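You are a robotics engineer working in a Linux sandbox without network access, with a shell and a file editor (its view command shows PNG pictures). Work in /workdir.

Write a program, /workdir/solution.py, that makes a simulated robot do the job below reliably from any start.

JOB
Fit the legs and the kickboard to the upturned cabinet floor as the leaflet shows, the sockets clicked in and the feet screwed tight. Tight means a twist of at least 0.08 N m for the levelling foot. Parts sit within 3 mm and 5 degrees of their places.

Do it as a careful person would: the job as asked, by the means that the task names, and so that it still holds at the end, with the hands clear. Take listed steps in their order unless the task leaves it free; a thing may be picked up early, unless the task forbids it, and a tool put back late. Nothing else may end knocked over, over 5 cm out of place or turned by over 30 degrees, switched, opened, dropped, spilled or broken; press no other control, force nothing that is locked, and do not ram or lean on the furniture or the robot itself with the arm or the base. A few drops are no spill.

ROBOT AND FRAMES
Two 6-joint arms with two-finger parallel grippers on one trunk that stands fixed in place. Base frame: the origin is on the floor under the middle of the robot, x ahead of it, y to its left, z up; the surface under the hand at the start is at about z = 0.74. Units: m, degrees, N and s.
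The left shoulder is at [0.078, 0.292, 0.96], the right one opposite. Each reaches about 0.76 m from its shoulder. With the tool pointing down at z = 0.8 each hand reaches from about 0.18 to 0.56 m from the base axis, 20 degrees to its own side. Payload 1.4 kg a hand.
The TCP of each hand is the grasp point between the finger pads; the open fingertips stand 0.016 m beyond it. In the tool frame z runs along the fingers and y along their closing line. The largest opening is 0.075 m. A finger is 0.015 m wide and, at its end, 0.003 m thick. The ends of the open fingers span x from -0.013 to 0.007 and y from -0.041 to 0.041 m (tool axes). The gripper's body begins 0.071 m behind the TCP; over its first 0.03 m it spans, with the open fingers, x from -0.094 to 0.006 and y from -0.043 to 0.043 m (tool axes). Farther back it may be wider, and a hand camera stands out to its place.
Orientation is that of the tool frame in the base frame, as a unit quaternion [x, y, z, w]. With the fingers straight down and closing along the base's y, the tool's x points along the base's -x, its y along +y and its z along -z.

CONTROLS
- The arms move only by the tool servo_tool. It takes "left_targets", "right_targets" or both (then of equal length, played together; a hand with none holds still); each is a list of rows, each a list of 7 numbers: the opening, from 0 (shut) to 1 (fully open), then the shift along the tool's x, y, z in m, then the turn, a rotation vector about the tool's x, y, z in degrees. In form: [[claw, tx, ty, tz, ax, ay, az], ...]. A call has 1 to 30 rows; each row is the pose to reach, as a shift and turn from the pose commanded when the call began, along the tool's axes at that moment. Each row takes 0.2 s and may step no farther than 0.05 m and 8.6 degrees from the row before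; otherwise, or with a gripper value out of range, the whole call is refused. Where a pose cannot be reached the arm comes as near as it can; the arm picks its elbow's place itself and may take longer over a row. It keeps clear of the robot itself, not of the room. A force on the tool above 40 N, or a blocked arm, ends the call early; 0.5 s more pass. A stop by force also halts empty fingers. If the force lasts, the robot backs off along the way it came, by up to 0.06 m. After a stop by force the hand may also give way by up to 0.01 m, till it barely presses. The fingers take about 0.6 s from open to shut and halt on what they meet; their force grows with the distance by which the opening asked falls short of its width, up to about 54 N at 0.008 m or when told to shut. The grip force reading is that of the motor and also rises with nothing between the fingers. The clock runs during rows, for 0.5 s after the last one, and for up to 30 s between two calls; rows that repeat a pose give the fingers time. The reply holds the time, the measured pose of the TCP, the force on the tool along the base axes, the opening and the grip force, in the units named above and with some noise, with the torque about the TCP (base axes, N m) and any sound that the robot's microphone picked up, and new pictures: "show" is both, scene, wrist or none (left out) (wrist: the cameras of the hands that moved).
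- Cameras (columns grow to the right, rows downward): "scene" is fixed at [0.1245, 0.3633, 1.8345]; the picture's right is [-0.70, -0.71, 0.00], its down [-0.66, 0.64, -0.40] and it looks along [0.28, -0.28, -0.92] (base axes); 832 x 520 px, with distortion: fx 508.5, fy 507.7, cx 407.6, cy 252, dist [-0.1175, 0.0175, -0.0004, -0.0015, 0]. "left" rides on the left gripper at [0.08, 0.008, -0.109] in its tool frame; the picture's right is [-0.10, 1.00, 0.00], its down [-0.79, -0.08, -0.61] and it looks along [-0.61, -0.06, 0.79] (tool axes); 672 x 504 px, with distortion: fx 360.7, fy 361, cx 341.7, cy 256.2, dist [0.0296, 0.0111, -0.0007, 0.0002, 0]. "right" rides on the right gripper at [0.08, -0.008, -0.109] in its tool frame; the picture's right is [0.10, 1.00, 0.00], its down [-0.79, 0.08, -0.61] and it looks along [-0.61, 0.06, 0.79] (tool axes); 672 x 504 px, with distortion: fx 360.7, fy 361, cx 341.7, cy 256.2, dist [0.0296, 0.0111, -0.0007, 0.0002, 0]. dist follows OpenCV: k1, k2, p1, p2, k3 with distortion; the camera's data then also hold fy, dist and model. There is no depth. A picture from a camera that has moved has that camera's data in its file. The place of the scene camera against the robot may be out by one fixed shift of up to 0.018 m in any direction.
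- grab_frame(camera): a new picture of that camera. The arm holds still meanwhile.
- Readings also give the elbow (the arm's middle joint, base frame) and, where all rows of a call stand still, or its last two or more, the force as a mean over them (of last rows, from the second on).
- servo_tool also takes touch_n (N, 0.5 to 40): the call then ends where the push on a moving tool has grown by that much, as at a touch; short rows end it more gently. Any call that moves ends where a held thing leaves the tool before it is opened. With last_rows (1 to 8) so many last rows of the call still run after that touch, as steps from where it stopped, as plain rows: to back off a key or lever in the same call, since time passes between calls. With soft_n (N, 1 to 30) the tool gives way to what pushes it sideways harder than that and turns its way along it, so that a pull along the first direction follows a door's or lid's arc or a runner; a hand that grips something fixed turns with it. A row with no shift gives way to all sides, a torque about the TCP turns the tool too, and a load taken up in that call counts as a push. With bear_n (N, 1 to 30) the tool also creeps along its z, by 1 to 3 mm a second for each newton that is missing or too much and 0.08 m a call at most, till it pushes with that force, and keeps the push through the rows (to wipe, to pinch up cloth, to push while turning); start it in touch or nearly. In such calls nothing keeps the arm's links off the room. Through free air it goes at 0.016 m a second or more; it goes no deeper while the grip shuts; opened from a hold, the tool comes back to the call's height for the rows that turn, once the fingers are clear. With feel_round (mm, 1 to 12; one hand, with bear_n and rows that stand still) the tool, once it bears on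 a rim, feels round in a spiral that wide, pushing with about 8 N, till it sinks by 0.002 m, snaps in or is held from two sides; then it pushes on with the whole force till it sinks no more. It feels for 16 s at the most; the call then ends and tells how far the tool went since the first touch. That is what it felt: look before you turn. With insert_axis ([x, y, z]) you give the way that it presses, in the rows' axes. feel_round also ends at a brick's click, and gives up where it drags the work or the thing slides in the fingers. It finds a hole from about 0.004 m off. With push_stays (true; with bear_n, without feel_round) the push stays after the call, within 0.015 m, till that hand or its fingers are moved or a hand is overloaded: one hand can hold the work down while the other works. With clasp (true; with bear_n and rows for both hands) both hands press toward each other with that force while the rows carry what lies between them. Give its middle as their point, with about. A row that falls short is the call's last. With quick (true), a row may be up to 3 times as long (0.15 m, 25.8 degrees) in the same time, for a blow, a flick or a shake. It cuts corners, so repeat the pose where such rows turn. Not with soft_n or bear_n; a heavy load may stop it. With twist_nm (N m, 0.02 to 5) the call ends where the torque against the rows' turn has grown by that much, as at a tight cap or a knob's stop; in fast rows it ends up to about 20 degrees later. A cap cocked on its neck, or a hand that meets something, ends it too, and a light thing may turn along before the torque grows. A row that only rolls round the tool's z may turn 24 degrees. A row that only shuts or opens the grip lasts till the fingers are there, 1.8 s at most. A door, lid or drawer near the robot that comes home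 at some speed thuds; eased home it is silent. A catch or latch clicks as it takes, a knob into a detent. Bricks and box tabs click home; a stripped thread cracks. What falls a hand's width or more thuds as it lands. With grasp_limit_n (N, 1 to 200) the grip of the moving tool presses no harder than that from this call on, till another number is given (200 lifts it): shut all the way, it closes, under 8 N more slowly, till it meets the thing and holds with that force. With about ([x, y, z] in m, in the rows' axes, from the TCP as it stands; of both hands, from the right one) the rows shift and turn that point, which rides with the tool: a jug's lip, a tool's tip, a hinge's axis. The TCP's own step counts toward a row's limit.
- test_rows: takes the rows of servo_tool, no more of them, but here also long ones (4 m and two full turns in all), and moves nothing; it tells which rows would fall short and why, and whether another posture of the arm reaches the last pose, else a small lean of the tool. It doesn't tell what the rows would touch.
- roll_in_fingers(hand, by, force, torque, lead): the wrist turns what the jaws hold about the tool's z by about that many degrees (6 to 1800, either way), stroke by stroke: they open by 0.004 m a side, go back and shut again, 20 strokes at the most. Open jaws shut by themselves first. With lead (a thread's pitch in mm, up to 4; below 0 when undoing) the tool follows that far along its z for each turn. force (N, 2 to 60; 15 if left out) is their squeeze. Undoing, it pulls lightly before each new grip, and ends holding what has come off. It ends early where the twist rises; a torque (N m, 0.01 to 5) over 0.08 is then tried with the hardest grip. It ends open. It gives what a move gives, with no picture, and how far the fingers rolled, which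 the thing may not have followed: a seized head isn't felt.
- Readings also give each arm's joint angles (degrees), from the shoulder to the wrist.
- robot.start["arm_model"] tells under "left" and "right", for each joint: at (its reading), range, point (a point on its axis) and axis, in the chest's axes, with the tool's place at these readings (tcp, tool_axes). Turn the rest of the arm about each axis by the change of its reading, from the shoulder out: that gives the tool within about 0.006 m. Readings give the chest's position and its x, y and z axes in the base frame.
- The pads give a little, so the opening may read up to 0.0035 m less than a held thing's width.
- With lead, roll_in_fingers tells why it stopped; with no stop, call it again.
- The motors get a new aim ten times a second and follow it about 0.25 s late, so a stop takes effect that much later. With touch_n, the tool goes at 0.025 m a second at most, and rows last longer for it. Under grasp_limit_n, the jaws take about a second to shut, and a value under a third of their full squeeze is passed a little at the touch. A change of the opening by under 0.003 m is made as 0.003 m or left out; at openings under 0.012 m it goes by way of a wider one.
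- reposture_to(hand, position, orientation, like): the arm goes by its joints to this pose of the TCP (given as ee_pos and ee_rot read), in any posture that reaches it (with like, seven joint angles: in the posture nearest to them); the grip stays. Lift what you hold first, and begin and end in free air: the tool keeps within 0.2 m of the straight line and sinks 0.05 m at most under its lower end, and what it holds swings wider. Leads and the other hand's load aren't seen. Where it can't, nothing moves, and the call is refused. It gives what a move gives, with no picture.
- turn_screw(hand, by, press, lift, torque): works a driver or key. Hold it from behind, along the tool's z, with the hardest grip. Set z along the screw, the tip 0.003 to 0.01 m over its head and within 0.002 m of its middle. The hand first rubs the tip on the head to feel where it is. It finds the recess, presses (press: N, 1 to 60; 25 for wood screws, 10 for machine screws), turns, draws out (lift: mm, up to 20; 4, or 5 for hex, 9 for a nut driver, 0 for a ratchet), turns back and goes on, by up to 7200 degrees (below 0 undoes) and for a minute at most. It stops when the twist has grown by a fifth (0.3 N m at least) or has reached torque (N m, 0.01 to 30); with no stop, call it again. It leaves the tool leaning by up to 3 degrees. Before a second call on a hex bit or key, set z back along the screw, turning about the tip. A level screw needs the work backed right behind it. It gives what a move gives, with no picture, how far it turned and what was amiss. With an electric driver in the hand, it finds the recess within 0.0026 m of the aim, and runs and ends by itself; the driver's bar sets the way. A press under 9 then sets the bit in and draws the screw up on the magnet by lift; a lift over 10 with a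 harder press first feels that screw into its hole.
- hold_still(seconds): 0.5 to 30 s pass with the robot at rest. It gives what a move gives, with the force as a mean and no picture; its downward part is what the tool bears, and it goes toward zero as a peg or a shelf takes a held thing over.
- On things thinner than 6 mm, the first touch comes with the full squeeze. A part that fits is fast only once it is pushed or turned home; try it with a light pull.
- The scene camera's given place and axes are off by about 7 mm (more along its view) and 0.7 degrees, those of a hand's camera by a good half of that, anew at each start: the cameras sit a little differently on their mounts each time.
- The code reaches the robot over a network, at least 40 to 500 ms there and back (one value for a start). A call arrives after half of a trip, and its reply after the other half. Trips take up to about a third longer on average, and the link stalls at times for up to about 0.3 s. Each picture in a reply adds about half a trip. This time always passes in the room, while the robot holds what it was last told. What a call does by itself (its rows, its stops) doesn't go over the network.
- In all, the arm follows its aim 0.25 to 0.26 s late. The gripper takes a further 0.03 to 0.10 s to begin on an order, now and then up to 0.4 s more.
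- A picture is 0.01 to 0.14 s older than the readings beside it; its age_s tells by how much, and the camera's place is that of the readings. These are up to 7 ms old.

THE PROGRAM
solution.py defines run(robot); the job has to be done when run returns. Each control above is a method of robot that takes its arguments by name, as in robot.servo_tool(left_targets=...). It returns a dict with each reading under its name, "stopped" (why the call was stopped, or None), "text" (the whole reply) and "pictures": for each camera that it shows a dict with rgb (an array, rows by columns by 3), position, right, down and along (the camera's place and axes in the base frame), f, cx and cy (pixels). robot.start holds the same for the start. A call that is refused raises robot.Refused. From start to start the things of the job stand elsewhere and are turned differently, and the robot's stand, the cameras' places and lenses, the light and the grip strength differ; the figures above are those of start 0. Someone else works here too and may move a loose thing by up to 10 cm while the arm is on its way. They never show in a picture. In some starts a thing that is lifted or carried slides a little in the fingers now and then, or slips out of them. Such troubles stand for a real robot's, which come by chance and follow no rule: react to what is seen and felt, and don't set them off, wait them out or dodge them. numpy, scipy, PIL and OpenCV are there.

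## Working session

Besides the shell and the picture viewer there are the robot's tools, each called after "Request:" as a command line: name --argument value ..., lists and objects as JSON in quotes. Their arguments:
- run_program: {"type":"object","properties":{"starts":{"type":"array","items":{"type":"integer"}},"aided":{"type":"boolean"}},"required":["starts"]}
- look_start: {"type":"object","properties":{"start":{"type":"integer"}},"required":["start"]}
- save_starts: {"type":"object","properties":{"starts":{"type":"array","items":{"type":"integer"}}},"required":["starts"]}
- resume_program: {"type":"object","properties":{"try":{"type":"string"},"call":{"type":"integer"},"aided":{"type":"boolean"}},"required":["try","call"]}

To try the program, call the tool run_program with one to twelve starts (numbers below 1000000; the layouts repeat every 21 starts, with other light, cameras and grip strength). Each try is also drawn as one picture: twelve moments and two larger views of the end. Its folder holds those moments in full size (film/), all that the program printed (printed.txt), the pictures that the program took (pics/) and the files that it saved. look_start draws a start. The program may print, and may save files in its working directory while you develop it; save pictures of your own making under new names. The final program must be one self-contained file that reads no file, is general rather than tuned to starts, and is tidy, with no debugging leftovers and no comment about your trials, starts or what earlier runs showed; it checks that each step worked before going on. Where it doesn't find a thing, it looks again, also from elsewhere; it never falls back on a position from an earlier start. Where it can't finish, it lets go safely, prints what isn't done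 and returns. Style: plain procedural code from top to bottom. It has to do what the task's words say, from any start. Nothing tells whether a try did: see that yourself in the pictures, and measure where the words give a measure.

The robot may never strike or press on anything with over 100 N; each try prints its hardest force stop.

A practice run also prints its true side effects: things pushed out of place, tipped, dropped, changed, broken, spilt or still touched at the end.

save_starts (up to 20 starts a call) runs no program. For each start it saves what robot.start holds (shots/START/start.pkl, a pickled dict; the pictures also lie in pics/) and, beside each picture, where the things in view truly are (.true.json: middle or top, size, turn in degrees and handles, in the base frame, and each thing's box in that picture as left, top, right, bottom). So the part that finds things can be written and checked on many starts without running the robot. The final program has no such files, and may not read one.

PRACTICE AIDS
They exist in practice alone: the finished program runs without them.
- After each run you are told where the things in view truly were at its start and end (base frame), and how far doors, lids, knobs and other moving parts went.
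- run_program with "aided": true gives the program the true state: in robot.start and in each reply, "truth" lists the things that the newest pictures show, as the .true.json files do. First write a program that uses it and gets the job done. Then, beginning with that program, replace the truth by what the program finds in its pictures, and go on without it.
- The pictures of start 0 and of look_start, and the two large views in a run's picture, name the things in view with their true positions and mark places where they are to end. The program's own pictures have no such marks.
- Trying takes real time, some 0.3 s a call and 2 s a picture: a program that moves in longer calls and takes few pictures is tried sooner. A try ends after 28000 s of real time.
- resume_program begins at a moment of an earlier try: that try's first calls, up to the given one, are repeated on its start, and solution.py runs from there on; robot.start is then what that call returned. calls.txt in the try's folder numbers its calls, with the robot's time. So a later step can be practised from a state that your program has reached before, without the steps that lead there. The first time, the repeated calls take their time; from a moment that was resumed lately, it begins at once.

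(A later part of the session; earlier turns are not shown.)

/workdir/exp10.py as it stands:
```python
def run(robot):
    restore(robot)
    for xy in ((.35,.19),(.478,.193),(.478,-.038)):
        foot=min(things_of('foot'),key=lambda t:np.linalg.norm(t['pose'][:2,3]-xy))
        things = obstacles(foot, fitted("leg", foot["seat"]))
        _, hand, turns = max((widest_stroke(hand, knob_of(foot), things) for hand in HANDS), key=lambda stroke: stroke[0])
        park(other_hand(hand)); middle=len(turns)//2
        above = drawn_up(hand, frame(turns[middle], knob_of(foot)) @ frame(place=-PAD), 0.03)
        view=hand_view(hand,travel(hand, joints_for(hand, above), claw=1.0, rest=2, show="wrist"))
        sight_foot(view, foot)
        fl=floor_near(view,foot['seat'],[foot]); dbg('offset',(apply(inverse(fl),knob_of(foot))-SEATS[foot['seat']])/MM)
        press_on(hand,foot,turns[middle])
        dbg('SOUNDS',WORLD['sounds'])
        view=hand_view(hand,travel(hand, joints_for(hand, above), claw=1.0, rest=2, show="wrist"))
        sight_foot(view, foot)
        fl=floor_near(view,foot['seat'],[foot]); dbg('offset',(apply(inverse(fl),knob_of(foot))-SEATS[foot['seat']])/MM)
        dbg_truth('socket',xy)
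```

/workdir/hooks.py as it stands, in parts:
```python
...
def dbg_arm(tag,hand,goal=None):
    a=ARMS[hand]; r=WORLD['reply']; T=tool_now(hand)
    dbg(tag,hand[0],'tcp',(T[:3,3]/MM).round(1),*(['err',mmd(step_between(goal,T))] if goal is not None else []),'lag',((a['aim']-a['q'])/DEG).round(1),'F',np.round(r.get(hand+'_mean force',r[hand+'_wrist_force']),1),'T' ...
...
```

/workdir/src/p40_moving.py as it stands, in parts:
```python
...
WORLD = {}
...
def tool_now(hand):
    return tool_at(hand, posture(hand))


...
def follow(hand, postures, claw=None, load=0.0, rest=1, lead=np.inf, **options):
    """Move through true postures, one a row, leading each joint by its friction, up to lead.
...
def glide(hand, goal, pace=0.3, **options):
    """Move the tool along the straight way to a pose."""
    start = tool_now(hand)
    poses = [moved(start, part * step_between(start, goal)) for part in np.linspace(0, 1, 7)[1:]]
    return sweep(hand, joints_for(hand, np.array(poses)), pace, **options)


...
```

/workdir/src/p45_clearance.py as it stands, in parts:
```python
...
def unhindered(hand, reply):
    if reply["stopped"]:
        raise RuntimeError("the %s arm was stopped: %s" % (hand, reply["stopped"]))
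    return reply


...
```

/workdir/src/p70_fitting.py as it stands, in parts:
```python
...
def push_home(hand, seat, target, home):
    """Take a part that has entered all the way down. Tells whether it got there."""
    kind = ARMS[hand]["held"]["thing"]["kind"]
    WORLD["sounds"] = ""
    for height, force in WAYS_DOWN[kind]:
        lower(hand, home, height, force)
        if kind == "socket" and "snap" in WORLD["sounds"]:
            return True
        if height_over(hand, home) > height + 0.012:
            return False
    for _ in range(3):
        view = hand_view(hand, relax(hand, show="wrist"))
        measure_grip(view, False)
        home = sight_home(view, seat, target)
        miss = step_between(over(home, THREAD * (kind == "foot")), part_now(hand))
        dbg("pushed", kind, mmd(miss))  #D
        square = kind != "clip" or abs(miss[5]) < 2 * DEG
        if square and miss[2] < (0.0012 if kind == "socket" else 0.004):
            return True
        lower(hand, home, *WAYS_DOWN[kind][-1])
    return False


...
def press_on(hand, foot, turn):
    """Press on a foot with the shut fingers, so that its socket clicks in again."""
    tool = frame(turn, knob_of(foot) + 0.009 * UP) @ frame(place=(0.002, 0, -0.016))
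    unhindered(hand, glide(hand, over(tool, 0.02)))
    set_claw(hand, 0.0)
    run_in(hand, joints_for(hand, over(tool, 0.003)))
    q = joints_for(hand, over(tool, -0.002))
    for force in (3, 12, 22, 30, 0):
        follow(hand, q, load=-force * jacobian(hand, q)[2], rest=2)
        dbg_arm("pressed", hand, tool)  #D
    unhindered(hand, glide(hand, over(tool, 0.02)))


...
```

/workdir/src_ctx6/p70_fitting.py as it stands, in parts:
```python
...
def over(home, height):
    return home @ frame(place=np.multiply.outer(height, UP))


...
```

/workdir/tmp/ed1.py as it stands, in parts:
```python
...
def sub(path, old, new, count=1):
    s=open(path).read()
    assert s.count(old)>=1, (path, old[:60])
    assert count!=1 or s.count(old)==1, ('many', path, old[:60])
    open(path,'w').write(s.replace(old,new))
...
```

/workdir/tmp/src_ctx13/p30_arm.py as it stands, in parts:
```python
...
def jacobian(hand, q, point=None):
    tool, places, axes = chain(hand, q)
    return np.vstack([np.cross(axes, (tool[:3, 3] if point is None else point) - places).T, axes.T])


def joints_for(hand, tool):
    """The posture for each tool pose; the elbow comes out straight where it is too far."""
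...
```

```bash
cd /workdir && cat src/p65* src/p80* src/p90*
```

```text
# ---------------------------------------------------------------- taking parts up and putting them down

NARROW = (5, 4, 3, 2)
SURE = {"socket": 0.82, "leg": 0.82, "clip": 0.72, "foot": 0.72}


def better(*fits):
    return max(fits, key=lambda fit: fit["share"])


def measure(view, thing, slack, reaches=(22, 11, 5, 3, 2)):
    """Fit a thing in a view. A wide search may catch on other edges, so a narrow one competes."""
    fit = fit_turned([view], thing, slack, reaches)
    if fit["share"] < 0.88:
        fit = better(fit, fit_turned([view], thing, slack, NARROW))
    dbg_fit("m", [view], [thing], surroundings(thing), fit)  #D
    return fit


def standing(pose, height):
    return frame(rot_z(yaw_of(pose)), (*pose[:2, 3], height))


def sight_part(view, thing):
    """Where a view has a part that is at rest; one that hardly shows is taken to be as it was."""
    fit = measure(view, thing, slack_of(thing) * (2, 2, 2, 1, 1, 1))
    if fit["edges"] < 25:
        return thing["pose"]
    if fit["share"] < 0.52:
        raise RuntimeError("a %s isn't where it was" % thing["kind"])
    return fit["pose"]


def holds(hand, kind):
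    allowed = {"foot": 0.008, "board": 0.011}.get(kind, 0.005)
    return abs(ARMS[hand]["opening"] + 0.001 - HOLDS[kind][0]) < allowed


def grasp(hand, kind, force):
    relax(hand, claw=0.0, rest=5, grasp_limit_n=force)
    dbg_arm("shut", hand)  #D
    if not holds(hand, kind):
        set_claw(hand, reach_width(kind))
        raise RuntimeError("the fingers missed the %s" % kind)


def follow_up(planned, seen, kind):
    """The planned pose of a part, put where it is seen; a round one keeps its turn."""
    if kind in ("clip", "board"):
        return seen
    axis = np.cross(planned[:3, 2], seen[:3, 2])
    return frame(turn_of(axis) @ planned[:3, :3], seen[:3, 3])


def look_before(hand, thing, tool):
    """Go toward a part and look at it. Returns its pose as the camera has it."""
    kind = thing["kind"]
    if kind == "board":
        top = apply(thing["pose"], box((-0.15, 0.15), [0], [0.115]))
        q = best_lookout(hand, [[thing]], top)
    else:
        q = joints_for(hand, backed_off(tool, 0.05))
        q = q if leeway(q) > -2 * DEG else joints_for(hand, drawn_up(hand, tool, 0.04))
    reply = travel(hand, q, claw=reach_width(kind) / WIDEST, rest=2, show="wrist")
    view = hand_view(hand, reply)
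    return sight_board(view, thing["pose"], False) if kind == "board" else sight_part(view, thing)


def look_again(hand, reply, thing):
    """The pose of a part between the fingers, if the camera shows it well; else as it was."""
    if thing["kind"] == "board":
        return thing["pose"]
    fit = measure(hand_view(hand, reply), thing, slack_of(thing) / 2, (10, 5, 3, 2))
    if fit["edges"] > 60 and fit["share"] < 0.4:
        raise RuntimeError("a %s isn't where it was" % thing["kind"])
    return fit["pose"] if fit["share"] > 0.75 and fit["count"] > 30 else thing["pose"]


def reach_round(hand, thing, planned, grip):
    """Line the open fingers up just over a part, and bring them down beside it."""
    kind = thing["kind"]
    tool = follow_up(planned, thing["pose"], kind) @ grip
    balls, backs = hand_balls(0.0), np.arange(0.012, 0.055, 0.004)[:, None]
    gap = distance_to(thing, apply(backed_off(tool, backs), balls[:, :3])) - balls[:, 3]
    back = backs[(gap[:-1].min(1) < 0.003).sum()]
    for allowed in (0.002, 0.003, 0.004):
        reply = run_in(hand, joints_for(hand, backed_off(tool, back)), show="wrist")
        thing["pose"] = look_again(hand, reply, thing)
        tool = follow_up(planned, thing["pose"], kind) @ grip
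        dbg_arm("poised %.0f" % (back[0] / MM), hand, backed_off(tool, back))  #D
        miss = (inverse(backed_off(tool, back)) @ tool_now(hand))[:3, 3]
        if np.abs(miss * (0.3, 1, 0.3)).max() < allowed:
            break
    for allowed in (0.003, 0.004, 0.005):
        reply = unhindered(hand, glide(hand, tool, 0.12, rest=2, show="wrist"))
        thing["pose"] = look_again(hand, reply, thing)
        tool = follow_up(planned, thing["pose"], kind) @ grip
        dbg_arm("at grasp", hand, tool)  #D
        if np.linalg.norm((inverse(tool) @ tool_now(hand))[:3, 3] * (1, 0.6, 1)) < allowed:
            break


def pick(plan):
    """Take a part up, looking at it on the way down. Tells whether it was where the plan had it."""
    hand, thing, grip = plan["hand"], plan["thing"], plan["grip"]
    kind, planned = thing["kind"], thing["pose"]
    costs = taking_costs(hand, thing, grip[None])[:, 0]
    taken = takings(thing)[costs.argmin()]
    askew = skew_of(thing, taken) > 0
    park(other_hand(hand))
    seen = look_before(hand, thing, taken @ grip)
    thing["pose"] = frame(seen[:3, :3], (*seen[:2, 3], planned[2, 3]))
    change = step_between(planned, thing["pose"])
    turned = abs(wrap(change[5], 2 * np.pi / LIMITS[kind][0])) > 12 * DEG
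    if np.linalg.norm(change[:3]) > 0.007 or tilt_of(inverse(planned) @ seen) > 7 * DEG or (
            turned and kind != "foot" and not is_fallen(thing)):
        return False
    if kind == "board":
        seen = shifted(taken, change[:3])
        travel(hand, joints_for(hand, backed_off(seen @ grip, 0.04)))
    sighted = dict(thing, pose=seen)
    reach_round(hand, sighted, planned, grip)
    grasp(hand, kind, 25 if askew else HOLDS[kind][4])
    held = inverse(tool_now(hand)) @ sighted["pose"]
    held[1, 3] -= apply(held, apply(grip, PAD))[1]
    ARMS[hand]["held"] = {"thing": thing, "grip": held}
    if askew:
        ease_out(hand)
    lift_clear(hand)
    return True


def ease_out(hand):
    """Draw a board that is held askew out of its stand; it swings into line as it comes.

    It slips from the fingers if its top is too far back, and jams if that is too far forward.
    """
    start = tool_now(hand)
    goal, inward = start, unit(start[:3, 1] * (1, 1, 0)) * -np.sign(start[0, 1])
    for _ in range(25):
        height = tool_now(hand)[2, 3]
        dbg_arm("ease", hand, goal)  #D
        if height > start[2, 3] + 0.024:
            set_claw(hand, 0.0, 6, grasp_limit_n=HOLDS["board"][4])
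            return
        if ARMS[hand]["opening"] > 0.0205:
            goal = shifted(goal, 0.003 * inward)
        elif goal[2, 3] < height + 0.05:
            goal = shifted(goal, 0.006 * UP - 0.002 * inward * np.sign(goal[2, 3] - height - 0.008))
        else:
            break
        unhindered(hand, follow(hand, joints_for(hand, goal)))
    raise RuntimeError("the board sticks in its stand")


def drawn_up(hand, tool, rise):
    """A tool pose drawn straight up, and tipped as far as the arm's reach needs it."""
    across, tips = chain(hand, joints_for(hand, tool))[2][1], np.arange(0, 19, 2) * DEG
    poses = np.array([moved(tool, np.r_[rise * UP, -tip * across]) for tip in tips])
    q = joints_for(hand, poses)
    spare = np.minimum(leeway(q) + 3 * DEG, q[:, 2] - 30 * DEG)
    return poses[(np.minimum(spare, 0) - 0.2 * tips).argmax()]


def raised(hand, rise):
    return drawn_up(hand, tool_now(hand), rise)


def lift_clear(hand):
    """Raise the held part until it is out of whatever it stood in or on."""
    kind = ARMS[hand]["held"]["thing"]["kind"]
    skin = apply(part_now(hand), SKINS[kind])
    rises = np.arange(0.035, 0.1, 0.005)
    spare = np.min([distance_to(t, skin + rises[:, None, None] * UP).min(1) for t in obstacles()], 0)
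    goal = raised(hand, rises[np.argmax(spare > 0.012)])
    unhindered(hand, glide(hand, goal, 0.2))
    dbg_arm("lifted", hand, goal)  #D
    if goal[2, 3] - tool_now(hand)[2, 3] > 0.022:
        raise RuntimeError("the %s doesn't come up" % kind)


def part_now(hand):
    return tool_now(hand) @ ARMS[hand]["held"]["grip"]


def tool_for(hand, part):
    return part @ inverse(ARMS[hand]["held"]["grip"])


def over(pose, height):
    return shifted(pose, np.multiply.outer(height, UP))


def height_over(hand, pose):
    return part_now(hand)[2, 3] - pose[2, 3]


def measure_grip(view, search=True):
    """Find how the part sits in the fingers; it may have slid or swung. Tells if it was found."""
    held = ARMS[view["hand"]]["held"]
    kind, fits = held["thing"]["kind"], []
    slides = np.arange(0, 0.043 if kind == "leg" else 0.015, 0.007)
    for swing, slide in product((0, 10, -10, 20, -20), slides) if search else [(0, 0)]:
        pose = view["tool"] @ frame(rot_y(swing * DEG)) @ held["grip"]
        thing = {"kind": kind, "pose": shifted(pose, -slide * UP)}
        fits.append(measure(view, thing, np.r_[spread(4, 2.3)[:5], 0.05 if search else 0.02]))
        if fits[-1]["share"] > SURE[kind]:
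            break
    fit = better(*fits)
    found = fit["share"] > SURE[kind] - 0.2 * search
    if found:
        held["grip"] = inverse(view["tool"]) @ fit["pose"]
    return found


def showing_place(hand, part):
    """A posture near to that pose of the held part, where its outline shows best."""
    held = ARMS[hand]["held"]
    shifts = np.vstack([prism(circle(0.06, 10), 0, 0.015), prism(circle(0.03, 5), 0.02, 0.05)])
    postures = joints_for(hand, tool_for(hand, shifted(part, shifts)))
    scores = np.minimum(room(hand, postures) - 0.012, np.minimum(leeway(postures) + 2 * DEG, 0))
    merits = (1 - 4 * shifts[:, 2]) * np.clip(postures[:, 2] / STRAIGHT, 0, 1) ** 3
    for k in np.nonzero(scores == 0)[0]:
        view = view_from(hand, postures[k])
        thing = {"kind": held["thing"]["kind"], "pose": view["tool"] @ held["grip"]}
        channels = visible_edges(view, [thing], drawn(), 10)[2]
        scores[k] = (1 / (channels ** 2).sum(1)).sum() * merits[k]
    return postures[scores.argmax()]


def show_part(hand, near):
    """Measure the held part near a pose."""
    kind = ARMS[hand]["held"]["thing"]["kind"]
    view = hand_view(hand, travel(hand, showing_place(hand, near), rest=2, show="wrist"))
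    if not holds(hand, kind) or not measure_grip(view):
        raise RuntimeError("the %s isn't in the fingers as it was" % kind)


def lower(hand, pose, height, force, side=0.0, step=0.002, **options):
    """Take the held part down to a height over a pose, with a push of that force."""
    kind, start = ARMS[hand]["held"]["thing"]["kind"], height_over(hand, pose)
    heights = np.linspace(start, height, int(abs(start - height) / step) + 3)[1:]
    postures = joints_for(hand, tool_for(hand, over(pose, heights)))
    load = jacobian(hand, postures[-1], pose[:3, 3])[:3].T @ (side - force * UP)
    reply = follow(hand, postures, load=load, rest=2, **options)
    dbg_part("lower %.0f %s" % (height / MM, force), hand, pose)  #D
    if not holds(hand, kind):
        raise RuntimeError("the %s has left the fingers" % kind)
    return reply


def let_go(hand):
    """Open without strain on the part, and draw the hand up. Returns the view from there."""
    thing = ARMS[hand]["held"]["thing"]
    thing["pose"], ARMS[hand]["held"] = part_now(hand), None
    relax(hand)
    goal = raised(hand, 0.045)
    set_claw(hand, open_width(thing["kind"]))
    dbg_arm("open", hand)  #D
    return hand_view(hand, unhindered(hand, glide(hand, goal, rest=2, show="wrist")))


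def best_rest(hand, wanted=None):
    """The wanted pose for putting the held part down, unless another suits the grip far better."""
    held = ARMS[hand]["held"]
    poses = rest_poses(dict(held["thing"], pose=part_now(hand)))
    poses = poses if wanted is None else np.concatenate([wanted[None], poses])
    costs = pick_costs(hand, held["thing"], poses, inverse(held["grip"])[None], 1.0)[:, 0]
    if wanted is not None:
        costs += 0.3 * np.linalg.norm(poses - wanted, axis=(1, 2)) ** 0.5
    if not np.isfinite(costs.min(initial=np.inf)):
        raise RuntimeError("there is no place to put the %s down" % held["thing"]["kind"])
    return poses[costs.argmin()]


def put_down(hand, wanted=None):
    """Set the held part down, to take it anew."""
    thing = ARMS[hand]["held"]["thing"]
    pose = best_rest(hand, wanted)
    if thing["kind"] == "board":
        show_board(hand, over(pose, 0.05), [])
    else:
        show_part(hand, over(pose, 0.04))
    pose = best_rest(hand, pose)
    travel(hand, joints_for(hand, tool_for(hand, over(pose, 0.025))), 0.6)
    run_in(hand, joints_for(hand, tool_for(hand, over(pose, 0.006))))
    for height in (-0.001, -0.003, -0.005):
        if height > -0.004 or height_over(hand, pose) > 0.001:
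            lower(hand, pose, height, 0)
    view = let_go(hand)
    thing["pose"] = frame(pose[:3, :3], (*thing["pose"][:2, 3], pose[2, 3]))
    if thing["kind"] == "board":
        seen = sight_board(hand_view(other_hand(hand)), thing["pose"], False)
    else:
        seen = sight_part(view, thing)
    thing["pose"] = frame(seen[:3, :3], (*seen[:2, 3], pose[2, 3]))


# ---------------------------------------------------------------- the kickboard

RAILS = np.array([(-0.115, -0.01, 0.022), (0.115, -0.01, 0.022)])


def best_lookout(hand, groups, points):
    """A clear posture from which the camera measures groups of things best at two points.

    Distances from the camera come out less true, so it shouldn't look along the points' line.
    """
    postures = lookouts(hand, points.mean(0), (0.2, 0.45), 6000)
    postures = postures[room(hand, postures) > 0.04][:140]
    doubts = []
    for q in postures:
        view = view_from(hand, q)
        doubt = (0.003 * (view["pose"][:3, 3] - points.mean(0)) @ unit(points[1] - points[0])) ** 2
        for group in groups:
            others = drawn(*sum(groups, []), WORLD["floor"]) + sum(
                (other for other in groups if other is not group), [])
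            edges, normals, _ = visible_edges(view, group, others, 14, 8.0)
            rows = edge_rows(view, edges, normals, points.mean(0))
            spreads = np.linalg.inv(rows.T @ rows + np.diag(spread(20, 5) ** -2))
            for point in points - points.mean(0):
                carry = np.c_[np.eye(3), np.cross(point, np.eye(3))]
                doubt += np.trace(carry @ spreads @ carry.T)
        doubts.append(doubt)
    if not doubts:
        raise RuntimeError("the %s camera has no place to look from" % hand)
    dbg("lookout", len(doubts), np.sqrt(np.sort(doubts)[:3] / len(points)) / MM, (view_from(hand, postures[np.argmin(doubts)])["pose"][:3, 3] - points.mean(0)) / MM)  #D
    return postures[np.argmin(doubts)]


def floor_group():
    return floor_things(WORLD["floor"]["pose"]) + [
        t for t in obstacles() if "seat" in t and t["kind"] in ("socket", "leg")]


def sight_board(view, pose, with_floor):
    """The board's pose as a view has it; with the floor in view too, it is set against that."""
    board = {"kind": "board", "pose": pose}
    fits = []
    for sag in (0, 4, -4, 8, -8):
        fits.append(measure(view, dict(board, pose=pose @ frame(rot_y(sag * DEG))), spread(10, 4)))
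        if fits[-1]["share"] > 0.68:
            break
    fit = better(*fits)
    if fit["share"] < 0.5:
        raise RuntimeError("the board isn't where it should be")
    if not with_floor:
        return fit["pose"]
    floor = floor_near(view, 2, [dict(board, pose=fit["pose"])])
    return WORLD["floor"]["pose"] @ inverse(floor) @ fit["pose"]


def watch_board(hand, with_floor=True):
    """Measure the held board with the other hand's camera."""
    if not holds(hand, "board"):
        raise RuntimeError("the board has left the fingers")
    pose = sight_board(hand_view(other_hand(hand)), part_now(hand), with_floor)
    ARMS[hand]["held"]["grip"] = inverse(tool_now(hand)) @ pose


def show_board(hand, pose, groups):
    """Carry the board to a pose, and have the other hand's camera watch it."""
    park(other_hand(hand))
    travel(hand, joints_for(hand, tool_for(hand, pose)), 0.4)
    board = {"kind": "board", "pose": part_now(hand)}
    lookout = best_lookout(other_hand(hand), [[board]] + groups, apply(pose, RAILS))
    travel(other_hand(hand), lookout, rest=2)
    watch_board(hand, bool(groups))


def rail_misses(pose, target):
    """How far each of the board's rails is from its place, in the floor's axes."""
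    return apply(inverse(WORLD["floor"]["pose"]) @ pose, RAILS) - apply(target, RAILS)


def slide_on(hand, target):
    """Lean the board on the clips' heads and let its rails down over them. Tells if both went."""
    for _ in range(6):
        waiting = WORLD["floor"]["pose"] @ shifted(target, (0, 0.005, FITS["board"][1]))
        run_in(hand, joints_for(hand, tool_for(hand, waiting)))
        watch_board(hand)
        miss = rail_misses(part_now(hand), target)
        dbg("waiting", (miss / MM).round(1).tolist())  #D
        if abs(miss[:, 0].mean()) < 0.002 and np.ptp(miss[:, 1:], axis=0).max() < 0.004:
            break
    for height, push in ((0.028, 0), (0.022, 0), (0.016, 0), (0.011, 0), (0.005, 0), (-0.001, 2)):
        floor = WORLD["floor"]["pose"]
        lower(hand, floor @ target, height, push, -1.5 * floor[:3, 1] * (height > 0.01), 0.001)
        watch_board(hand)
        miss = rail_misses(part_now(hand), target)
        dbg("sliding", height / MM, (miss / MM).round(1).tolist())  #D
        if miss[:, 2].max() > max(height + 0.007, 0.016):
            return False
    return miss[:, 2].max() < 0.004 and np.abs(miss[:, 1]).max() < 0.0055


def fit_board(hand):
    """Slide the held board down on the clips, and see that it stays."""
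    board, target = ARMS[hand]["held"]["thing"], best_target(hand, 0)
    poses = WORLD["floor"]["pose"] @ shifted(target, box([0], (0.02, 0.014, 0.008), [0.045]))
    elbows = joints_for(hand, tool_for(hand, poses))[:, 2]
    show_board(hand, poses[np.minimum(elbows, 36 * DEG).argmax()], [floor_group()])
    for _ in range(5):
        if slide_on(hand, target):
            break
        lower(hand, WORLD["floor"]["pose"] @ target, FITS["board"][1] + 0.006, 0)
        watch_board(hand)
    else:
        raise RuntimeError("the board doesn't go down on the clips")
    let_go(hand)
    board["pose"] = sight_board(hand_view(other_hand(hand)), board["pose"], True)
    dbg("board", (rail_misses(board["pose"], target) / MM).round(1).tolist())  #D
    if seated_pose("board", 0, inverse(WORLD["floor"]["pose"]) @ board["pose"]) is None:
        raise RuntimeError("the board hasn't stayed in its place")
    board["seat"] = 0


# ---------------------------------------------------------------- the job

STEPS = {"socket": (0, 1, 2, 3), "leg": (0, 1, 2, 3), "clip": (2, 3), "foot": (0, 1, 2, 3),
         "board": (0,)}


def glance():
    """Take the floor's place from the first pictures, if they show it."""
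    for hand in HANDS:
        view = hand_view(hand, WORLD["reply"])
        fit = None if WORLD["floor"] else sight_floor(view)
        if fit:
            know_floor(view, fit)


def take_stock():
    """Calibrate the arms, if they aren't yet, and find all things anew."""
    for hand in HANDS:
        if not ARMS[hand]["calibrated"]:
            park(other_hand(hand))
            calibration_tour(hand)
    survey()


def free_seats(kind):
    return [seat for seat in STEPS[kind] if not fitted(kind, seat)]


def loose_feet():
    return [foot for foot in things_of("foot") if "seat" in foot and not foot.get("tight")]


def next_step():
    """Do the next thing that the leaflet asks for."""
    WORLD["plan"] = {}
    if loose_feet():
        screw_tight(loose_feet()[0])
        return
    kind = next(kind for kind in STEPS if free_seats(kind))
    plan = next_move(kind, free_seats(kind))
    dbg_plan(plan)  #D
    WORLD["plan"] = plan
    if not pick(plan):
        return
    if plan["seat"] is None:
        put_down(plan["hand"], plan["pose"])
    elif kind == "board":
        fit_board(plan["hand"])
    else:
        fit_part(plan["hand"], plan["seat"])


def set_aside(hand):
    """Put down what the hand still holds: in a good place, or else on what is straight below."""
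    kind = ARMS[hand]["held"]["thing"]["kind"]
    try:
        if on_thread(hand):
            let_go(hand)
        else:
            lift_clear(hand)
            put_down(hand)
    except RuntimeError:
        if ARMS[hand]["held"] and holds(hand, kind):
            way = joints_for(hand, over(tool_now(hand), -np.arange(0, 0.4, 0.004)))
            sweep(hand, way[:np.argmax(room(hand, way) < 0) + 1], 0.2)


def empty_hands():
    for hand, arm in ARMS.items():
        if arm["held"] and holds(hand, arm["held"]["thing"]["kind"]):
            set_aside(hand)
        arm["held"] = None
        if arm["claw"] < 0.5:
            set_claw(hand, min(max(arm["opening"] + 0.02, 0.045), WIDEST))
            glide(hand, raised(hand, 0.04))


def undone():
    missing = ["%d x %s not fitted" % (len(free_seats(kind)), kind) for kind in STEPS if free_seats(kind)]
    return missing + ["a foot not tight"] * len(loose_feet())


def run(robot):
    begin(robot)
    glance()
    dbg_resume(robot)  #D
    troubles = 0
    for _ in range(100):
        try:
            if WORLD["known"]:
                dbg_state("step")  #D
                next_step()
            else:
                empty_hands()
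                take_stock()
        except (RuntimeError, robot.Refused) as trouble:
            print("Trouble: %s." % trouble)
            dbg("TROUBLE", trouble)  #D
            WORLD["failed"] += [tool_now(hand) for hand in HANDS]
            WORLD["known"], troubles = False, troubles + 1
        if troubles > 12 or not undone():
            break
    try:
        empty_hands()
        for hand in HANDS:
            park(hand)
    except (RuntimeError, robot.Refused) as trouble:
        print("The hands aren't clear: %s." % trouble)
    print("Not done: " + ", ".join(undone()) + "." if undone() else "All parts are fitted.")
```

```bash
cd /workdir/tmp && cat > e.py <<'EOF'
from ed1 import *
P='/workdir/src/p70_fitting.py'
sub(P,'''    q = joints_for(hand, over(tool, -0.002))
    for force in (3, 12, 22, 30, 0):
        follow(hand, q, load=-force * jacobian(hand, q)[2], rest=2)
        dbg_arm("pressed", hand, tool)  #D
    unhindered(hand, glide(hand, over(tool, 0.02)))
''','''    WORLD["sounds"] = ""
    for force in (0, 3, 10, 17, 23, 27):
        q = joints_for(hand, over(tool, tool_now(hand)[2, 3] - tool[2, 3] - 0.003))
        reply = follow(hand, q, load=-force * jacobian(hand, q)[2], rest=2)
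        dbg_arm("pressed", hand, tool)  #D
        if "snap" in WORLD["sounds"] or reply[hand + "_wrist_force"][2] > 28:
            break
    unhindered(hand, glide(hand, over(tool, 0.02)))
''')
EOF
python3 e.py && cd .. && export OMP_NUM_THREADS=1 OPENBLAS_NUM_THREADS=1 && python3 build.py dev exp10.py 040_start45:687 && ls runs | tail -5
```

```text
2946 lines
040_start60
040_start62
041_start45
042_start45
043_start45
```

Request:
resume_program --try "040_start45" --call 687 --aided true

```text
start 45: the program ran to its end; ended at 1919 s after 46 calls; force stops 0; side effects: none; picture: runs/044_start45/film.png
truly, at the start (base frame, m): cabinet floor middle [0.43, 0.08, 0.748], turned -90.0 degrees; cabinet leg middle [0.688, 0.169, 0.787], turned 151.0 degrees; cabinet leg middle [0.681, 0.384, 0.787], turned 151.0 degrees; cabinet leg middle [0.358, 0.543, 0.787], turned 21.0 degrees; cabinet leg middle [0.4, 0.426, 0.787], turned -60.0 degrees; plinth clip middle [0.369, -0.245, 0.748], turned 7.0 degrees; plinth clip middle [0.284, -0.206, 0.748], turned -36.0 degrees; green kickboard middle [0.609, 0.08, 0.803], turned -90.0 degrees; leg socket middle [0.5, 0.549, 0.759], turned 121.0 degrees; levelling foot middle [0.484, -0.125, 0.772], turned 51.0 degrees; leg socket middle [0.396, 0.334, 0.759], turned -59.0 degrees; levelling foot middle [0.69, -0.094, 0.772], turned -87.0 degrees; leg socket middle [0.72, 0.25, 0.759], turned 175.0 degrees; levelling foot middle [0.475, -0.365, 0.772], turned -132.0 degrees; leg socket middle [0.328, 0.446, 0.759], turned 8.0 degrees; levelling foot middle [0.656, -0.285, 0.772], turned -75.0 degrees
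truly, at the end (base frame, m): cabinet floor middle [0.43, 0.079, 0.748], turned -90.0 degrees; cabinet leg middle [0.355, 0.194, 0.808], turned 88.0 degrees; cabinet leg middle [0.482, -0.036, 0.808], turned 177.0 degrees; cabinet leg middle [0.355, -0.036, 0.808], turned 0.0 degrees; cabinet leg middle [0.482, 0.194, 0.808], turned -92.0 degrees; plinth clip middle [0.492, 0.195, 0.792], turned -88.0 degrees; plinth clip middle [0.492, -0.036, 0.792], turned -92.0 degrees; green kickboard middle [0.609, 0.08, 0.803], turned -90.0 degrees; leg socket middle [0.482, 0.194, 0.765], turned 90.0 degrees; levelling foot middle [0.482, -0.036, 0.858], turned -1.0 degrees; leg socket middle [0.355, -0.036, 0.765], turned -90.0 degrees; levelling foot middle [0.482, 0.194, 0.858], turned 178.0 degrees; leg socket middle [0.482, -0.036, 0.765], turned 90.0 degrees; levelling foot middle [0.475, -0.365, 0.772], turned -132.0 degrees; leg socket middle [0.355, 0.194, 0.765], turned 0.0 degrees; levelling foot middle [0.355, 0.194, 0.858], turned -32.0 degrees
```

```bash
cd /workdir && cut -c1-230 runs/044_start45/out.txt | grep -v "^ *fit\|resync" | head -80; cat runs/044_start45/calls.txt | tail -50 | cut -c1-200
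```

```text
687 1842s RESUMED
689 1848s fit m foot 0.34 35 d [-4.2 -0.6  2.9 -0.3 -0.6 -0.6] sd [4.6 2.5 1.5 2.5 4.7 1.3] at [347.1 195.3 829.2] -90.6 0.6
689 1848s fit m foot 0.95 104 d [-8.9 -5.5  3.2  1.7 -1.  26.4] sd [1.1 0.9 0.4 0.9 1.1 0.6] at [348.4 190.4 829.5] -63.6 1.9
689 1848s foot height 3.22
689 1848s    truth foot [0.354, 0.189, 0.86] [0.826, 0.893] yaw -33 tilt 3
689 1848s fit floor holes 0.98 412 d [-1.5 -1.7 -0.7  0.1 -0.1 -0. ] sd [0.1 0.1 0.3 0.1 0.1 0. ] at [349.8 194.2 755.3] -90.0 0.1
689 1848s offset [  5.3   -2.66 129.27]
695 1857s pressed l tcp [346.7 189.  912.3] err [ 1.7 -0.3  2.8 -0.4 -0.4 -0. ] lag [ 0.7  1.4  1.  -1.   1.2  1.1] F [0.6 0.9 2.9] T [-0.05, 0.12, -0.07] o 0 42.3
696 1858s pressed l tcp [345.9 189.1 906.4] err [ 0.9 -0.3 -3.1  0.1  0.3  0.2] lag [ 0.6  1.1  1.3 -1.5  1.   0.8] F [0.7 0.8 3.9] T [-0.1, 0.07, -0.05] o 0 42.1
697 1859s pressed l tcp [345.1 189.1 906.3] err [ 0.1 -0.2 -3.2 -0.1 -0.2  0.1] lag [ 0.3  1.   2.5 -3.5  0.6  0.4] F [ 5.4 -1.5 10.9] T [0.01, 0.13, -0.04] o 0 42.5
698 1860s pressed l tcp [344.1 190.1 904. ] err [-0.9  0.8 -5.5  0.1  0.1  0.2] lag [ 0.4  4.8  3.2 -4.9  0.5 -0.6] F [ 0.8 -0.1 20. ] T [-0.05, -0.01, 0.08] o 0 42.2
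699 1862s pressed l tcp [344.8 194.8 901.8] err [-0.2  5.4 -7.7  1.9 -0.1  0.1] lag [ 0.3  5.8  4.2 -6.6 -1.  -0.6] F [ 0.1  1.  26.7] T [0.03, 0.02, 0.1] o 0 42
700 1863s pressed l tcp [343.1 194.2 900.2] err [-1.8  4.8 -9.3  1.6  0.3 -0. ] lag [ 0.3  6.1  4.8 -7.8 -2.2 -0.5] F [ 1.4  0.4 30. ] T [0.05, 0.03, 0.14] o 0 41.6
701 1864s SOUNDS 
702 1866s fit m foot 0.34 37 d [-0.1  1.3 -0.2 -0.1 -0.   2.4] sd [2.4 2.5 0.8 2.7 2.5 1.6] at [346.7 190.  829.4] -61.2 0.1
702 1866s fit m foot 0.94 98 d [-3.4  6.2 -1.1  0.1 -0.5  1.6] sd [1.1 0.9 0.4 1.  1.1 0.6] at [349.5 194.8 828.4] -62.0 0.5
702 1866s foot height 2.09
702 1866s    truth foot [0.355, 0.194, 0.858] [0.826, 0.89] yaw -32 tilt 0
702 1866s fit floor holes 0.98 377 d [ 0.4  0.  -0.7 -0.  -0.2 -0. ] sd [0.1 0.1 0.3 0.1 0.1 0. ] at [350.2 194.2 755.3] -90.1 0.2
702 1866s offset [ -0.6    0.19 128.1 ]
702 1866s    truth socket [0.355, 0.194, 0.765] [0.746, 0.784] yaw 0 tilt 0
703 1869s fit m foot 0.96 110 d [-2.1  0.6  2.1  0.   0.  -2.2] sd [1.  0.8 0.3 0.9 1.  0.7] at [475.1 194.6 828.4] -92.2 0.0
703 1869s foot height 2.07
703 1869s    truth foot [0.482, 0.194, 0.858] [0.826, 0.89] yaw 178 tilt 0
703 1869s fit floor holes 0.93 249 d [-1.2  0.8 -0.6  0.1  0.   0.1] sd [0.1 0.1 0.4 0.1 0.1 0. ] at [476.  194.8 755.4] -90.0 0.1
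703 1869s offset [ -0.8   -2.12 127.93]
709 1877s pressed l tcp [471.8 195.3 909.7] err [-0.1 -0.6  1.3  0.1 -0.1 -0. ] lag [ 0.2  1.9  0.5 -1.  -1.1  0.4] F [-0.4  0.5  2.7] T [0.1, 0.08, -0.05] o 0 40.4
710 1878s pressed l tcp [471.2 196.3 904.8] err [-0.8  0.4 -3.5  0.1  0.2 -0. ] lag [-0.4  1.8  0.4 -1.2 -1.   0.5] F [ 0.9 -0.7  4. ] T [0.11, 0.02, -0.04] o 0 40.4
711 1880s pressed l tcp [470.7 196.  902.9] err [-1.3  0.1 -5.5  0.1  0.4 -0. ] lag [-0.2  3.6  2.5 -3.8 -0.5  0.5] F [ 1.9 -0.7 13.2] T [0.05, 0.0, -0.05] o 0 40.2
712 1881s pressed l tcp [470.1 196.2 902.9] err [-1.9  0.3 -5.4  0.1  0.4 -0. ] lag [-0.1  3.2  3.5 -5.4 -0.5  0.5] F [ 7.1 -1.8 17.6] T [0.04, 0.08, -0.04] o 0 40.3
713 1882s pressed l tcp [469.4 195.9 900.7] err [-2.5  0.  -7.6  0.1  0.5 -0.1] lag [-0.2  7.8  3.7 -6.1 -0.4  0.4] F [-0.2 -0.3 24.5] T [0.03, -0.02, -0.02] o 0 40.2
714 1883s pressed l tcp [467.6 196.2 894.5] err [ -4.4   0.3 -13.8   0.2   1.4  -0.1] lag [-0.2  9.1  4.5 -7.4 -0.3  0.5] F [-2.5  0.4 29.9] T [0.05, -0.06, 0.0] o 0 40.1
715 1885s SOUNDS 
717 1888s fit m foot 0.98 114 d [ 0.9 -0.5 -0.1  0.3  0.4  0.2] sd [1.  0.8 0.3 0.8 1.1 0.7] at [474.8 194.9 828.3] -92.0 0.5
717 1888s foot height 1.99
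717 1888s    truth foot [0.482, 0.194, 0.858] [0.826, 0.89] yaw 178 tilt 0
717 1888s fit floor holes 0.92 251 d [ 0.1 -0.4 -0.6  0.  -0.   0. ] sd [0.1 0.1 0.4 0.1 0.1 0. ] at [476.  194.4 755.4] -90.0 0.0
717 1888s offset [ -0.16  -1.14 127.88]
717 1888s    truth socket [0.482, 0.194, 0.765] [0.746, 0.784] yaw 90 tilt 0
719 1898s fit m foot 0.97 107 d [-1.3 -2.1  0.8 -1.1  0.5 -1.7] sd [0.8 0.7 0.3 0.6 0.7 0.7] at [474.9 -37.7 827.1] -91.7 1.2
719 1898s foot height 0.81
719 1898s    truth foot [0.482, -0.036, 0.858] [0.826, 0.89] yaw -1 tilt 0
719 1898s fit floor holes 0.87 242 d [ 0.  -0.5 -1.3 -0.1  0.1  0.1] sd [0.2 0.2 0.5 0.1 0.1 0. ] at [476.2 -36.1 754.7] -89.9 0.2
719 1898s offset [  2.32  -1.63 127.36]
725 1908s pressed r tcp [471.1 -40.5 906.3] err [ 0.7  0.5  0.   0.  -0.2  0. ] lag [ 0.2  1.5  1.  -1.1 -1.1  0.5] F [-0.4 -0.6  2.3] T [-0.12, -0.02, 0.06] o 0 40.4
726 1909s pressed r tcp [471.4 -40.8 905.4] err [ 1.   0.2 -0.9  0.1 -0.3  0. ] lag [ 0.2 -0.4  1.7 -1.2 -0.6  0.5] F [8.  4.8 6.9] T [-0.09, 0.08, 0.01] o 0 39.6
727 1910s pressed r tcp [470.6 -41.3 903.4] err [ 0.2 -0.3 -2.9  0.1 -0.1  0. ] lag [ 0.2  3.   2.5 -0.8 -0.5  0.5] F [-0.7 -0.5  8.6] T [-0.05, 0.01, 0.01] o 0 39.8
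728 1911s pressed r tcp [469.8 -40.5 901.1] err [-0.6  0.5 -5.3 -0.1  0.2  0.1] lag [ 0.1  6.3  4.4 -1.1 -0.5  0.5] F [-3.  -2.7 17.8] T [-0.08, 0.12, 0.05] o 0 40.2
729 1912s pressed r tcp [468.3 -41.5 899.4] err [-2.1 -0.4 -6.9 -0.2  0.3  0.1] lag [ 0.1  6.4  5.  -1.  -0.4  0.5] F [ 4.   2.4 23. ] T [-0.11, 0.15, 0.04] o 0 39.8
730 1912s ! servo_tool {'stopped': 'stopped in row 3 (right hand): the arm was blocked (hand on something outside); the commanded pose is now the measured one', 'stopped in row 3 (right hand)': 'the arm was blocked (hand on someth
730 1914s pressed r tcp [470.3 -40.  904.2] err [-0.1  1.  -2.1  0.4 -0.4  0.1] lag [0. 0. 0. 0. 0. 0.] F [-3.5 -3.4 28.3] T [-0.01, 0.06, -0.02] o 0 40.3
731 1916s SOUNDS 
733 1919s fit m foot 0.98 123 d [ 0.5  1.5  1.1 -0.5  0.5 -0.2] sd [0.7 0.6 0.3 0.6 0.6 0.7] at [475.4 -36.7 828.2] -91.8 0.7
733 1919s foot height 1.92
733 1919s    truth foot [0.482, -0.036, 0.858] [0.826, 0.89] yaw -1 tilt 0
733 1919s fit floor holes 0.92 286 d [ 0.9  0.5  0.6 -0.1  0.  -0.1] sd [0.1 0.1 0.4 0.1 0.1 0. ] at [477.1 -35.6 756.6] -90.0 0.1
733 1919s offset [  0.82  -0.81 126.66]
733 1919s    truth socket [0.482, -0.036, 0.765] [0.746, 0.784] yaw 90 tilt 0
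733 1919s STATE 
cpu 3 s
684 1838.5 s servo_tool
685 1839.5 s servo_tool
686 1841.1 s servo_tool
687 1842.5 s servo_tool
688 1843.5 s reposture_to
689 1848.0 s servo_tool
690 1849.5 s servo_tool
691 1851.5 s servo_tool
692 1852.3 s reposture_to
693 1853.5 s servo_tool
694 1855.5 s servo_tool
695 1856.7 s servo_tool
696 1857.9 s servo_tool
697 1859.1 s servo_tool
698 1860.3 s servo_tool
699 1861.5 s servo_tool
700 1862.6 s servo_tool
701 1864.2 s servo_tool
702 1865.7 s servo_tool
703 1868.9 s servo_tool
704 1870.3 s servo_tool
705 1872.1 s servo_tool
706 1872.9 s reposture_to
707 1874.1 s servo_tool
708 1876.1 s servo_tool
709 1877.3 s servo_tool
710 1878.5 s servo_tool
711 1879.7 s servo_tool
712 1880.9 s servo_tool
713 1882.1 s servo_tool
714 1883.3 s servo_tool
715 1885.3 s servo_tool
716 1886.1 s reposture_to
717 1887.5 s servo_tool
718 1892.5 s servo_tool
719 1898.5 s servo_tool
720 1900.5 s servo_tool
721 1902.4 s servo_tool
722 1903.2 s reposture_to
723 1904.4 s servo_tool
724 1906.4 s servo_tool
725 1907.6 s servo_tool
726 1908.8 s servo_tool
727 1910.0 s servo_tool
728 1911.2 s servo_tool
729 1912.3 s servo_tool
730 1913.8 s servo_tool
731 1915.8 s servo_tool
732 1916.6 s reposture_to
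733 1918.6 s servo_tool
```

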